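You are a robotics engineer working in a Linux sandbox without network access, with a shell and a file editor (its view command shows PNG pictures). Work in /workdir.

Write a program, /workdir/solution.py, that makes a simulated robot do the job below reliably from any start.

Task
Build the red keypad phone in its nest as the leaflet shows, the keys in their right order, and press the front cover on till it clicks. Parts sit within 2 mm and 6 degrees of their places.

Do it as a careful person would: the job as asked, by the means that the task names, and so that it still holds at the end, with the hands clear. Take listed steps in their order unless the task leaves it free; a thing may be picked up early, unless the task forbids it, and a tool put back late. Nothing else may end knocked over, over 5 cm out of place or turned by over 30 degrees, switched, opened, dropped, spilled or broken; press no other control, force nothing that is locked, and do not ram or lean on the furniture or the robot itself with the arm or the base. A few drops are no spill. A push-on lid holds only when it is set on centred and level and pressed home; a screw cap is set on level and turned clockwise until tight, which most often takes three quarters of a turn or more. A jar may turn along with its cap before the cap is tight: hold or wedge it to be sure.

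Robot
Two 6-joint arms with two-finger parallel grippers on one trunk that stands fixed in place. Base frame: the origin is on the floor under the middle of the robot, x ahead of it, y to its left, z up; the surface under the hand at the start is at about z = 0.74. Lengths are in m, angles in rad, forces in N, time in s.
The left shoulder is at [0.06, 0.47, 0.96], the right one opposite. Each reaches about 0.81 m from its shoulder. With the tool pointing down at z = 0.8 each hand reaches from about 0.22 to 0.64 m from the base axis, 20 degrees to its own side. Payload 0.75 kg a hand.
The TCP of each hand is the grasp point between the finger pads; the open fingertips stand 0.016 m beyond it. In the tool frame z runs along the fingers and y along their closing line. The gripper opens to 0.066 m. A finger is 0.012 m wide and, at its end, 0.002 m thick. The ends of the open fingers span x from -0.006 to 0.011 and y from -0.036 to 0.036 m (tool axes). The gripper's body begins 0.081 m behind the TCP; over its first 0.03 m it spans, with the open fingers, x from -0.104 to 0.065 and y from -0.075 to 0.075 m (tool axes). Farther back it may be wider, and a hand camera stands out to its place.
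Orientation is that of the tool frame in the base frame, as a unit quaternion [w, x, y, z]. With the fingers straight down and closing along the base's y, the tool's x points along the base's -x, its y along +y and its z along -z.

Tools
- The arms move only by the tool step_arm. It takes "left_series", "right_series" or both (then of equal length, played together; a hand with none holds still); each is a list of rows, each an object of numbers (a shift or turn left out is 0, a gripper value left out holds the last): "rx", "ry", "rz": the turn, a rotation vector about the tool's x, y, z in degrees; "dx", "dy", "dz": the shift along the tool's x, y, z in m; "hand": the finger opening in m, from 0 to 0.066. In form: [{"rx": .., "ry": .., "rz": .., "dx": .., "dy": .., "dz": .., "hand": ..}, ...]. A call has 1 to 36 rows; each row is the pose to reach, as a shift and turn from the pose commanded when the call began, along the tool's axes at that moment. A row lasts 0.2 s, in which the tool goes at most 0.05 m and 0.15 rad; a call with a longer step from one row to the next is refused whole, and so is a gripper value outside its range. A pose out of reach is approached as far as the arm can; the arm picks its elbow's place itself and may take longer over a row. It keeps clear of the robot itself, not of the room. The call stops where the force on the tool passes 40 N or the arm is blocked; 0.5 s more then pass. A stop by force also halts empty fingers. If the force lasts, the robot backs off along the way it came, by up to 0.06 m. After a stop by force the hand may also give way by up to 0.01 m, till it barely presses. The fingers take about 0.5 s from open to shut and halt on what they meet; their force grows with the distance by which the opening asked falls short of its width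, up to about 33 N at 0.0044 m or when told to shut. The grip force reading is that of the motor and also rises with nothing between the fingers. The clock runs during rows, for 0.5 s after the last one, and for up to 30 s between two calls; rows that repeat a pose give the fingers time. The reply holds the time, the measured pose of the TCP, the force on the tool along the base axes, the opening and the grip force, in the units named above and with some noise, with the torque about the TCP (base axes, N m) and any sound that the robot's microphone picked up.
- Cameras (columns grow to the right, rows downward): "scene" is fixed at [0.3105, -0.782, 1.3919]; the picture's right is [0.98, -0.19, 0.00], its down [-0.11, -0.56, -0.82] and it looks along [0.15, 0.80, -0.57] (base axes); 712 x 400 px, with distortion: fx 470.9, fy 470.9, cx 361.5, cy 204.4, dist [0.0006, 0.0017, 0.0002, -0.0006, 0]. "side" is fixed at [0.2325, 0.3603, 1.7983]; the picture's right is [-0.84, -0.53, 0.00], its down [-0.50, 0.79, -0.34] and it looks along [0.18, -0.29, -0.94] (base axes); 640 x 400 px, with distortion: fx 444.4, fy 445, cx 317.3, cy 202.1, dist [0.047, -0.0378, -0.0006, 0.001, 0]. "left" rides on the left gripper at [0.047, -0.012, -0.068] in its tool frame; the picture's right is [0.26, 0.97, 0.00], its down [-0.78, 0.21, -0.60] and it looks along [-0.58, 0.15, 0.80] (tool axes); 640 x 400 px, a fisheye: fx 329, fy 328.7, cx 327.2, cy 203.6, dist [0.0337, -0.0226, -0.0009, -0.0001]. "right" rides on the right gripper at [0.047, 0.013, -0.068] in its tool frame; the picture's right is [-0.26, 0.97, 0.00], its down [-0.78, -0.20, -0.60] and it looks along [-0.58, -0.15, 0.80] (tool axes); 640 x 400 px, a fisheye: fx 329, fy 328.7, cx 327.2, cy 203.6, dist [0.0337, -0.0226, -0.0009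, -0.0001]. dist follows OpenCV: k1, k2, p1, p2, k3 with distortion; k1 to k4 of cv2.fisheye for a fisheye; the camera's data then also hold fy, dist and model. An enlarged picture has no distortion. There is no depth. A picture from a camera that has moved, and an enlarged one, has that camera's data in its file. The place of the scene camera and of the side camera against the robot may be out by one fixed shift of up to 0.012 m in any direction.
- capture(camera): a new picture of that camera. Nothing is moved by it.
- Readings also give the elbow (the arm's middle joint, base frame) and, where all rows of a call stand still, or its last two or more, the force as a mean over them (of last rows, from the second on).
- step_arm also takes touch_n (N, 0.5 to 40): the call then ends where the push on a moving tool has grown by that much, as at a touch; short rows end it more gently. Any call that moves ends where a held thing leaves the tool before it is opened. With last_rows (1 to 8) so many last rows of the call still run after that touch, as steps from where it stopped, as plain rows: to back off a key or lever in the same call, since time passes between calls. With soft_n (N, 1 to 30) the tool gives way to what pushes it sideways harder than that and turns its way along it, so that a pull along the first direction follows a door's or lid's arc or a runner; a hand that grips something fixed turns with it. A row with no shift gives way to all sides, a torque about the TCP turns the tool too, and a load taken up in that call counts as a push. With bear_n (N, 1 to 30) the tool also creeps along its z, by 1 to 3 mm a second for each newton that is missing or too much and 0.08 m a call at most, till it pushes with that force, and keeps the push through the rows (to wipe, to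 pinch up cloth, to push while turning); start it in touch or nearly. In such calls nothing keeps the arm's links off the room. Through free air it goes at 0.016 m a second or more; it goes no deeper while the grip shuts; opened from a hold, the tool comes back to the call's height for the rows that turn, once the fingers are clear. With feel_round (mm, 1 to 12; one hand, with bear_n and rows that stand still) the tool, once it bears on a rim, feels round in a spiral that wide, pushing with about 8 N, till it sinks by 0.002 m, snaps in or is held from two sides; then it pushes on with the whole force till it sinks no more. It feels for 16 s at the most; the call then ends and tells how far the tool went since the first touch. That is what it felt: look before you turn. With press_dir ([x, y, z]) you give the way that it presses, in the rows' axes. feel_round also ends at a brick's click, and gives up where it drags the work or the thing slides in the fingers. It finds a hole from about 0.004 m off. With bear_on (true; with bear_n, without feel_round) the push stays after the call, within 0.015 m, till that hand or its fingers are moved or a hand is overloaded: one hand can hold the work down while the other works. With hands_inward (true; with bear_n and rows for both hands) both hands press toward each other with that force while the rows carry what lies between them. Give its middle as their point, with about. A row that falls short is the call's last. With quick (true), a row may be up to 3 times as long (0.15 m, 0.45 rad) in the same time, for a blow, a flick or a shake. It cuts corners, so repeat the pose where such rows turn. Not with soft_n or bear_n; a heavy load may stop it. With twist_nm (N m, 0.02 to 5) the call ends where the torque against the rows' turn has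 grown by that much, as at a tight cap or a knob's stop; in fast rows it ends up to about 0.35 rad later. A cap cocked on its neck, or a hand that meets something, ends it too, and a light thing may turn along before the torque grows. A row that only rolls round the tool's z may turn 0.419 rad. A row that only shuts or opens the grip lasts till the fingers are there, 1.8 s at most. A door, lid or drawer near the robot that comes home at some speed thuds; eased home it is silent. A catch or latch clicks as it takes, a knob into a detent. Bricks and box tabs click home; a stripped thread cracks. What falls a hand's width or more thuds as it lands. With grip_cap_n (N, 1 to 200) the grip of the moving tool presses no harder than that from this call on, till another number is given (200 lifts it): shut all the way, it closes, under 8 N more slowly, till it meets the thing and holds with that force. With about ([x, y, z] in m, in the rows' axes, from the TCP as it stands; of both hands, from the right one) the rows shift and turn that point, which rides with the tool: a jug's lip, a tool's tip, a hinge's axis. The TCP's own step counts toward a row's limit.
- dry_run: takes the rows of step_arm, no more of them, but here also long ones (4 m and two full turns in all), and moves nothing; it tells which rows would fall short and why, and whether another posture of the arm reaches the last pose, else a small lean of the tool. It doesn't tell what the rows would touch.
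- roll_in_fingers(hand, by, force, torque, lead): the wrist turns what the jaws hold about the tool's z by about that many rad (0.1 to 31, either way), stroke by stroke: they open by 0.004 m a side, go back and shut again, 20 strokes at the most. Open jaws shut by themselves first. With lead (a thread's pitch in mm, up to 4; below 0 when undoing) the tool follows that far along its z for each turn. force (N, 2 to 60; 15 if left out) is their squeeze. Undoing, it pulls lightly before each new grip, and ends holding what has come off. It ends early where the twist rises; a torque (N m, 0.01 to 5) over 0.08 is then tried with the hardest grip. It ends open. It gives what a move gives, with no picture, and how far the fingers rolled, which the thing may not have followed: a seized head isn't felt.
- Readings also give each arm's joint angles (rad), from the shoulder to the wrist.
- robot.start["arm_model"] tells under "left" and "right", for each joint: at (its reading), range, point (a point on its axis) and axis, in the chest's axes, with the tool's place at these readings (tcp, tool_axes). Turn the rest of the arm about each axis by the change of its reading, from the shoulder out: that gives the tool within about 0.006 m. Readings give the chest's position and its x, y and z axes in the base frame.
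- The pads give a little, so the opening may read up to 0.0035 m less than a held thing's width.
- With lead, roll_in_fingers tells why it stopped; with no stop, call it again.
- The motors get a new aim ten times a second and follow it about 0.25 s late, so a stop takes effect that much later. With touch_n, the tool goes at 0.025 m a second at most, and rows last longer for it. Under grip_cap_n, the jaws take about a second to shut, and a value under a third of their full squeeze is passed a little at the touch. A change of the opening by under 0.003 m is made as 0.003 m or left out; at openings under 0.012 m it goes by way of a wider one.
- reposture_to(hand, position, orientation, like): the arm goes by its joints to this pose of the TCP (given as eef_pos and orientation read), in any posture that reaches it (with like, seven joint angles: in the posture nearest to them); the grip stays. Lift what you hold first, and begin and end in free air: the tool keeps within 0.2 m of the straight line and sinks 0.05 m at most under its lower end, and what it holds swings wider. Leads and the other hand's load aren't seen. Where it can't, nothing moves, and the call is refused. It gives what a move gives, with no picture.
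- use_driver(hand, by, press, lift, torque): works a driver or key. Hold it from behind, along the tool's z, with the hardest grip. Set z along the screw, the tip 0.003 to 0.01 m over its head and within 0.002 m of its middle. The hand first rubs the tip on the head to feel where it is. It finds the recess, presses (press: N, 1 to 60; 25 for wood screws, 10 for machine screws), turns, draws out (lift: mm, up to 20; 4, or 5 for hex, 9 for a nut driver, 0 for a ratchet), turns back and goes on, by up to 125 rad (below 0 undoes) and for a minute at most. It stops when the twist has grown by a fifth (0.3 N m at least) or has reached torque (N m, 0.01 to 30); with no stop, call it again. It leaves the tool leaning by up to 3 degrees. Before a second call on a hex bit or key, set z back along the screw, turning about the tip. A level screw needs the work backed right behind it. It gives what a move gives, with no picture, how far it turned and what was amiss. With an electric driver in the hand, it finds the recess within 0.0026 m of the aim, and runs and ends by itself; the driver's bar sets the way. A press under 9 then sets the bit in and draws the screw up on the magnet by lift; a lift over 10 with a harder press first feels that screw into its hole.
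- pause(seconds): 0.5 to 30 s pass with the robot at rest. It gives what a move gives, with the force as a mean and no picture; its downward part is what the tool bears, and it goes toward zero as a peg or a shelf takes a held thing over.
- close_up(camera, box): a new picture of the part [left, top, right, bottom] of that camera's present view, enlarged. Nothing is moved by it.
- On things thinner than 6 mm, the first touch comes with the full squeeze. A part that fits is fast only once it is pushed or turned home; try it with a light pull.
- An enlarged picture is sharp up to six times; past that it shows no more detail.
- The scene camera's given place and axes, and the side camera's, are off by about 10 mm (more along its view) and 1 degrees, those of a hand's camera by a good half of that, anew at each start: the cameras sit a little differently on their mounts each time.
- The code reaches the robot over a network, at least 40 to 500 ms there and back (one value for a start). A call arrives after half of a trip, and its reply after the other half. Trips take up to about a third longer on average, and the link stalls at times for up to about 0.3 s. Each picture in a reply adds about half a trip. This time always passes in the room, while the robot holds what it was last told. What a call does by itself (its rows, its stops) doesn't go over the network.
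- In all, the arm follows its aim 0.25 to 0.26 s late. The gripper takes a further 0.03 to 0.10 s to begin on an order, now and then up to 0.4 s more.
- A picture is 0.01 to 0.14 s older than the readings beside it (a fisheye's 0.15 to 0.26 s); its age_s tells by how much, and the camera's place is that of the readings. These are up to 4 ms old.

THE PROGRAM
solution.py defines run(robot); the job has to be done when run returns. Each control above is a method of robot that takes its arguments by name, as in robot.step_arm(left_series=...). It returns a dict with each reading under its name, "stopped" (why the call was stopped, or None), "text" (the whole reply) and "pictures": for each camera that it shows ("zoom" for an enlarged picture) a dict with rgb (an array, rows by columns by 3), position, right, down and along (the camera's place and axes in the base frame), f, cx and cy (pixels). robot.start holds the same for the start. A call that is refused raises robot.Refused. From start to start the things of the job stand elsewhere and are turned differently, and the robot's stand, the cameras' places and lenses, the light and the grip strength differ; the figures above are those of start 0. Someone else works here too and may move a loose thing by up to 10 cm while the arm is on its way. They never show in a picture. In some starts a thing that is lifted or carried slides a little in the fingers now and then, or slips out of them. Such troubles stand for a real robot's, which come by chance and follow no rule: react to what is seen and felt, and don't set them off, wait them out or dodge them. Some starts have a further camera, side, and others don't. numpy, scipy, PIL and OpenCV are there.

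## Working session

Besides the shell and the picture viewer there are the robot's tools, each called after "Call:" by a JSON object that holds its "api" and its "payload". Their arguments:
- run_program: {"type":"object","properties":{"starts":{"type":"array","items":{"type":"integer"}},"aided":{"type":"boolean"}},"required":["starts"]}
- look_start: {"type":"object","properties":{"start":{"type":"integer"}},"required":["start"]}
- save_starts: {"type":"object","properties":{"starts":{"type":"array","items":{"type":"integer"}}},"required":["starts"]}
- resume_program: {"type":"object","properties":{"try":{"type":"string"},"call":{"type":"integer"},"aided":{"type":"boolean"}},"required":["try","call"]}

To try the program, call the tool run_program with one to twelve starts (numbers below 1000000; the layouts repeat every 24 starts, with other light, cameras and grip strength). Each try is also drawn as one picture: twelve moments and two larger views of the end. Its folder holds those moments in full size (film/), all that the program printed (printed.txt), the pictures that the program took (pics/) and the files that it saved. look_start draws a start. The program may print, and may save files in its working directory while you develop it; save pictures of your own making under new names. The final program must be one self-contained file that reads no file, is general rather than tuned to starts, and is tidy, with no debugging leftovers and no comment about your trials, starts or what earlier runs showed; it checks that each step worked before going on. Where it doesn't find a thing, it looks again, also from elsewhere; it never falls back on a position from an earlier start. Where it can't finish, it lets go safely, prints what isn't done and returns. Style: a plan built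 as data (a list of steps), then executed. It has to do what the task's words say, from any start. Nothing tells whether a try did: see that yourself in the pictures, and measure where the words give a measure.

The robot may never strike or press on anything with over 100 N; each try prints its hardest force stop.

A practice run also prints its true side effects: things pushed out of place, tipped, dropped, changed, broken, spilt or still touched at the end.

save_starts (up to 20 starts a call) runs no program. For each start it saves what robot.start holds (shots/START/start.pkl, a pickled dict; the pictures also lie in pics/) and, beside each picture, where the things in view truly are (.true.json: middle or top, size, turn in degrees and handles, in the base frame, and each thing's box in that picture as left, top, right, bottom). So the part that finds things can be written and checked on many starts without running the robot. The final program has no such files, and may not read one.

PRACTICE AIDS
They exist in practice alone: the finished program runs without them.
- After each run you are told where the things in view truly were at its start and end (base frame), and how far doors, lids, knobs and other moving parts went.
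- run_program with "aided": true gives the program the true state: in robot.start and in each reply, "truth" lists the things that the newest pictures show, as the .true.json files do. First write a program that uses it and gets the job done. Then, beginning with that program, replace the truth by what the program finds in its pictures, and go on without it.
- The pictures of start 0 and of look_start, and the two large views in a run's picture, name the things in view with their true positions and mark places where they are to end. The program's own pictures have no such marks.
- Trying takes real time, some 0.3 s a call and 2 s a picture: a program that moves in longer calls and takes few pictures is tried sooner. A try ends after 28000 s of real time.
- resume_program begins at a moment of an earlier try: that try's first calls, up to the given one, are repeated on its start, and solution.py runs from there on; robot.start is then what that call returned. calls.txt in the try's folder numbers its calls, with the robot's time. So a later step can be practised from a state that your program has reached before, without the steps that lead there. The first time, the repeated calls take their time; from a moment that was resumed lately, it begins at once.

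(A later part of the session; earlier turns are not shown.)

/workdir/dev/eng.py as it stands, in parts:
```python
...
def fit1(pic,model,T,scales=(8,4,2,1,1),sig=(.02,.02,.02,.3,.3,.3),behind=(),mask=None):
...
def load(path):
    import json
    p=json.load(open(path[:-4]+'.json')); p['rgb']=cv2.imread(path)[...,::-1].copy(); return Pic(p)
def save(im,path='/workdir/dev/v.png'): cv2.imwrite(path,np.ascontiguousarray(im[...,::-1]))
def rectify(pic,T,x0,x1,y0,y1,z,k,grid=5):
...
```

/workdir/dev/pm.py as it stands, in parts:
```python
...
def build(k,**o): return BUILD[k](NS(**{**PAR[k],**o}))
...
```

View /workdir/start0/pics/000_side.png

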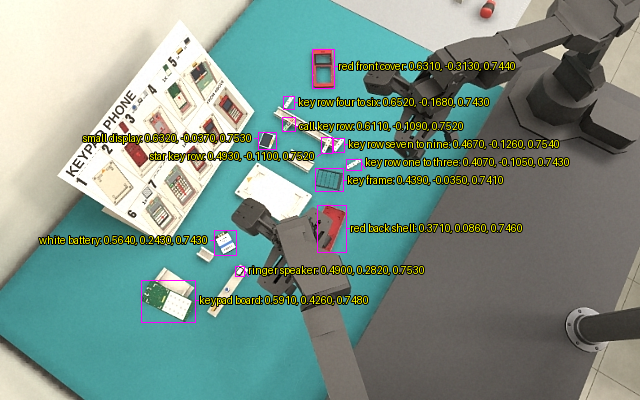

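View /workdir/dev/v.png

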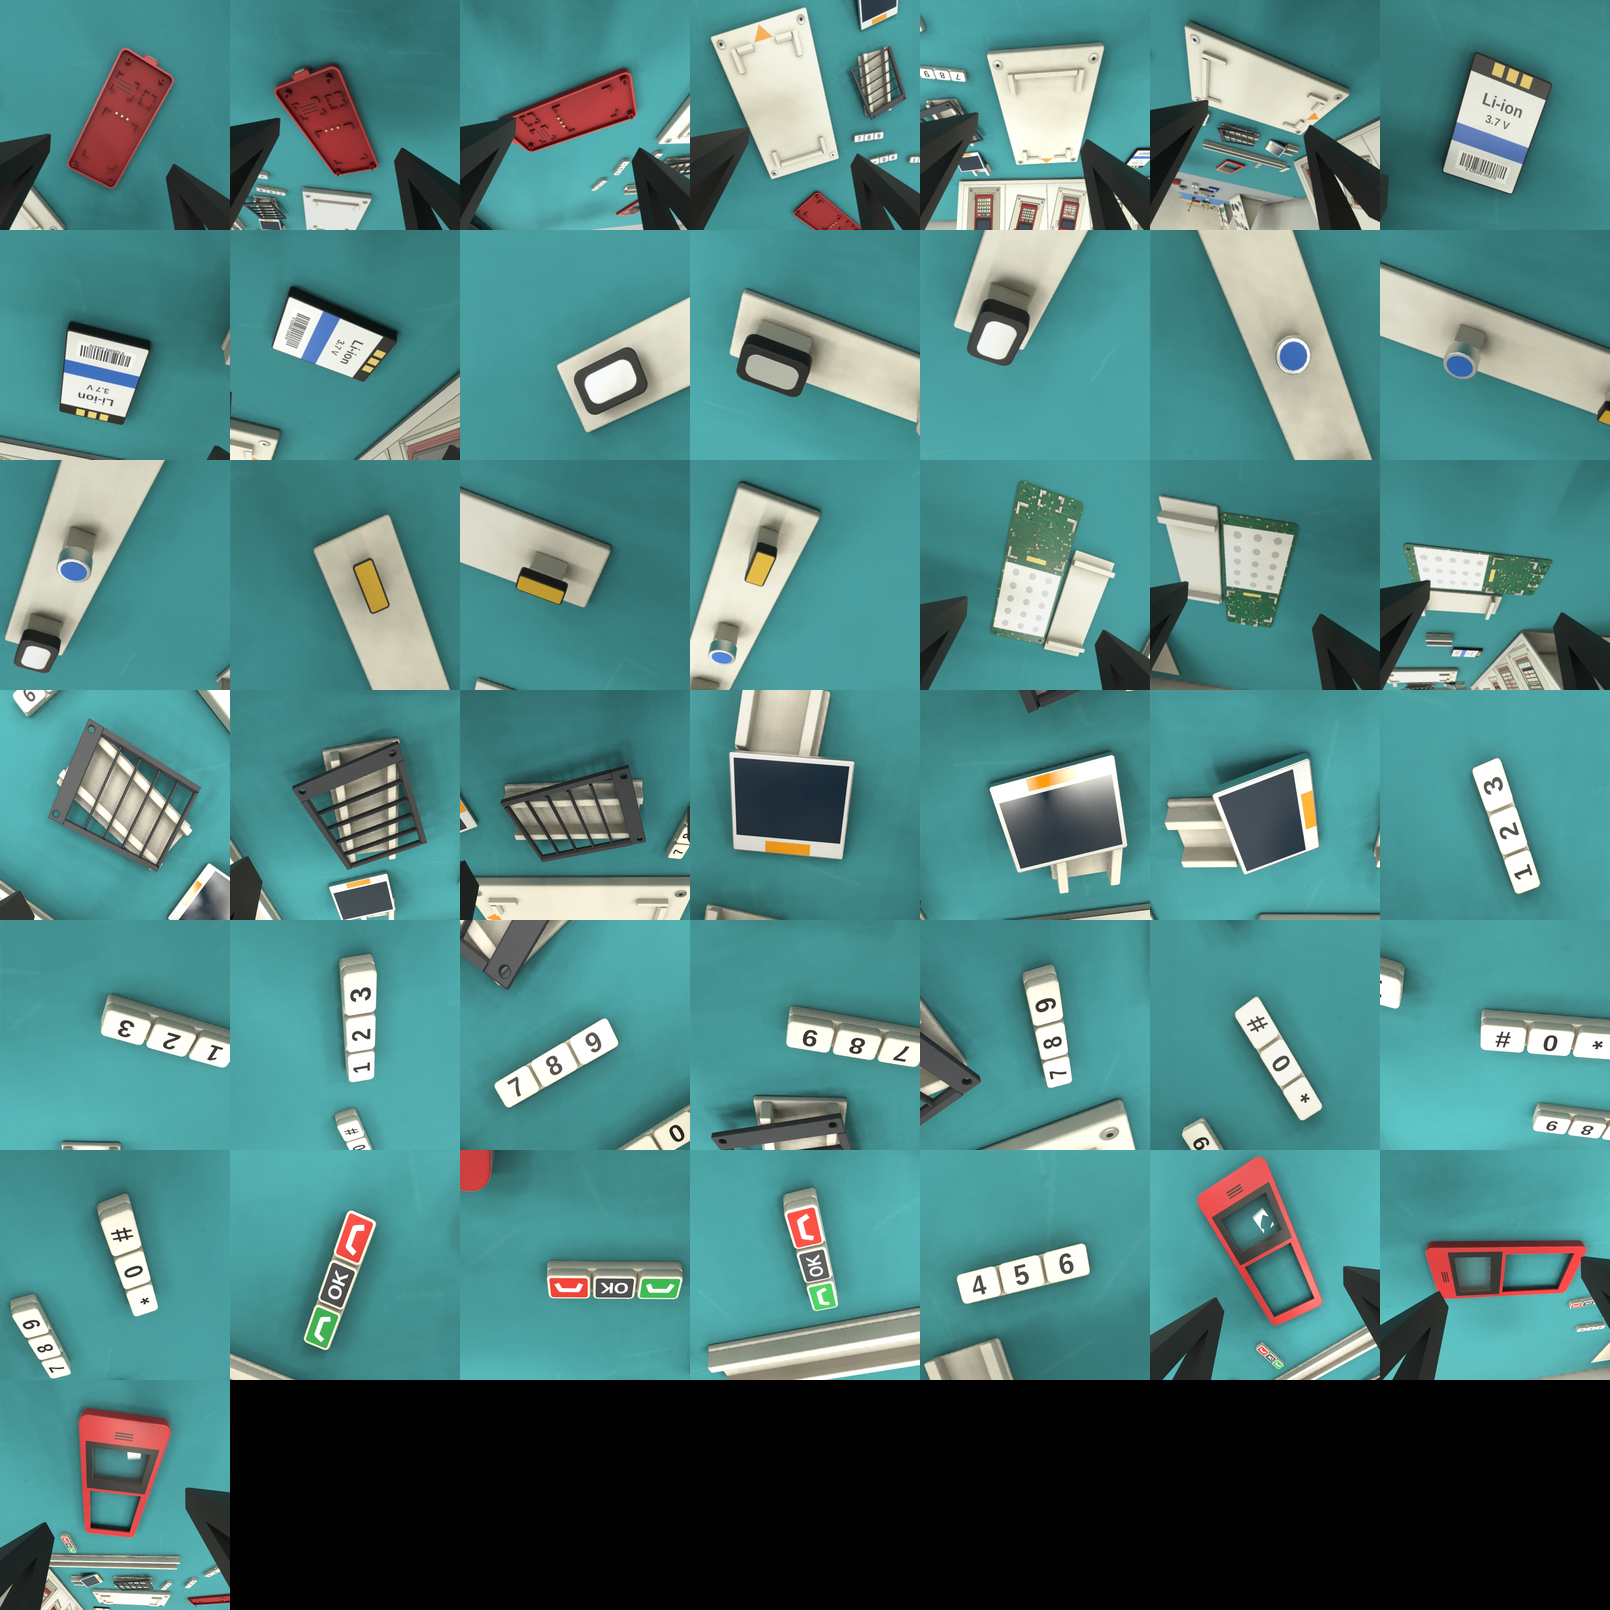

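```bash
cd /workdir && export OMP_NUM_THREADS=1 OPENBLAS_NUM_THREADS=1 && cat dev/boot.py | head -30; python3 - <<'E'
import pickle
b=pickle.load(open('/workdir/dev/boot.pkl','rb')); print(type(b)); 
print(list(b.keys())[:60] if isinstance(b,dict) else b[:2])
import cv2; print(cv2.__version__)
E
```

```text
import sys,glob,json; sys.path.insert(0,'/workdir/dev')
from models import *
NAME={'red back shell':'shell','nest':'nest','white battery':'battery','ringer speaker':'speaker','motor':'motor','earpiece':'earpiece','keypad board':'board','key frame':'frame','small display':'display','red front cover':'cover'}
def items():
    out=[]
    for run in ('009_start12','009_start1'):
        d='/workdir/runs/'+run; tr={t['name']:t for t in pickle.load(open(d+'/start.pkl','rb'))['truth']}
        tr['nest']=dict(centre=[0.54,0.012,0.745],yaw=-90,size=[0,0,0.01],tilt=0); tr['motor']=tr['vibration motor']
        names=[l.split(' ',1)[1].split(' (')[0] for l in open(d+'/names.txt') if not l.startswith('none')]
        for f,n in zip(sorted(glob.glob(d+'/pics/*_zoom.png')),names):
            t=tr[n]; out.append((f,n,NAME.get(n,'key'),pose(RZ(t['yaw']),np.array(t['centre'])-[0,0,t['size'][2]/2]),t['tilt']))
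    return out
if __name__=='__main__':
    res={}; rng=np.random.default_rng(0)
    for f,n,k,W,tilt in items():
        if tilt: continue
        pic=load(f); best=[]
        for i in range(14):
            T=twist(np.r_[0,0,0,rng.normal(0,0.04,2),0])@inv(pic.T)@W
            T,m,q=fit1(pic,M[k],T,(16,10,6,3),(.02,.02,.01,.05,.05,.1)); best.append((q*min(1,m['all']/30),T))
        T=max(best,key=lambda b:b[0])[1]; T,m,q=fit1(pic,M[k],T,(3,2,2,1),(.02,.02,.02,.1,.1,.1))
        res[f]=(k,n,T,q); D=untwist(inv(pic.T)@W@inv(T))
        print(f[-22:-9],k,'%.2f'%q,np.round(D[:3]*1e3),np.round(np.degrees(D[3:]),1))
    pickle.dump(res,open('/workdir/dev/boot.pkl','wb'))
<class 'dict'>
['/workdir/runs/009_start12/pics/007_zoom.png', '/workdir/runs/009_start12/pics/012_zoom.png', '/workdir/runs/009_start12/pics/017_zoom.png', '/workdir/runs/009_start12/pics/022_zoom.png', '/workdir/runs/009_start12/pics/028_zoom.png', '/workdir/runs/009_start12/pics/033_zoom.png', '/workdir/runs/009_start12/pics/038_zoom.png', '/workdir/runs/009_start12/pics/044_zoom.png', '/workdir/runs/009_start12/pics/049_zoom.png', '/workdir/runs/009_start12/pics/054_zoom.png', '/workdir/runs/009_start12/pics/059_zoom.png', '/workdir/runs/009_start12/pics/064_zoom.png', '/workdir/runs/009_start12/pics/069_zoom.png', '/workdir/runs/009_start12/pics/074_zoom.png', '/workdir/runs/009_start12/pics/079_zoom.png', '/workdir/runs/009_start12/pics/084_zoom.png', '/workdir/runs/009_start12/pics/089_zoom.png', '/workdir/runs/009_start12/pics/094_zoom.png', '/workdir/runs/009_start12/pics/099_zoom.png', '/workdir/runs/009_start12/pics/105_zoom.png', '/workdir/runs/009_start12/pics/110_zoom.png', '/workdir/runs/009_start12/pics/116_zoom.png', '/workdir/runs/009_start12/pics/120_zoom.png', '/workdir/runs/009_start12/pics/125_zoom.png',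 '/workdir/runs/009_start12/pics/145_zoom.png', '/workdir/runs/009_start12/pics/149_zoom.png', '/workdir/runs/009_start12/pics/154_zoom.png', '/workdir/runs/009_start12/pics/158_zoom.png', '/workdir/runs/009_start12/pics/163_zoom.png', '/workdir/runs/009_start12/pics/167_zoom.png', '/workdir/runs/009_start12/pics/172_zoom.png', '/workdir/runs/009_start12/pics/176_zoom.png', '/workdir/runs/009_start12/pics/181_zoom.png', '/workdir/runs/009_start12/pics/185_zoom.png', '/workdir/runs/009_start12/pics/190_zoom.png', '/workdir/runs/009_start12/pics/194_zoom.png', '/workdir/runs/009_start12/pics/199_zoom.png', '/workdir/runs/009_start12/pics/203_zoom.png', '/workdir/runs/009_start12/pics/207_zoom.png', '/workdir/runs/009_start12/pics/212_zoom.png', '/workdir/runs/009_start1/pics/007_zoom.png', '/workdir/runs/009_start1/pics/012_zoom.png', '/workdir/runs/009_start1/pics/017_zoom.png', '/workdir/runs/009_start1/pics/022_zoom.png', '/workdir/runs/009_start1/pics/028_zoom.png', '/workdir/runs/009_start1/pics/033_zoom.png', '/workdir/runs/009_start1/pics/038_zoom.png', '/workdir/runs/009_start1/pics/044_zoom.png', '/workdir/runs/009_start1/pics/049_zoom.png', '/workdir/runs/009_start1/pics/054_zoom.png', '/workdir/runs/009_start1/pics/059_zoom.png', '/workdir/runs/009_start1/pics/063_zoom.png', '/workdir/runs/009_start1/pics/069_zoom.png', '/workdir/runs/009_start1/pics/074_zoom.png', '/workdir/runs/009_start1/pics/078_zoom.png', '/workdir/runs/009_start1/pics/084_zoom.png', '/workdir/runs/009_start1/pics/089_zoom.png', '/workdir/runs/009_start1/pics/094_zoom.png', '/workdir/runs/009_start1/pics/100_zoom.png', '/workdir/runs/009_start1/pics/105_zoom.png']
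4.12.0
```

```bash
cd /workdir/dev && export OMP_NUM_THREADS=1 OPENBLAS_NUM_THREADS=1 && python3 - <<'E'
from pm import *
b=pickle.load(open('boot.pkl','rb')); ims=[]; M=build('key')
for n in ('185','145','199','158','172'):
    f='/workdir/runs/009_start12/pics/%s_zoom.png'%n; pic=load(f); T,m,q=fit1(pic,M,b[f][2],(4,3,2,1,1))
    im=rectify(pic,T,-21,21,-5,5,6.2,30,0); o=im.copy()
    for c in (-14,0,14):
        for x in range(-6,7): u=int(round((c+x+21)*30)); o[:,u]=(255,0,0) if x==0 else (0,0,255) if x%2==0 else (0,160,0)
    for y in range(-4,5): o[(5-y)*30]=(255,0,0) if y==0 else (0,0,255) if y%2==0 else (0,160,0)
    ims.append(cv2.addWeighted(im,.6,o,.4,0))
save(np.vstack(ims))
E
```

```text
(no output)
```

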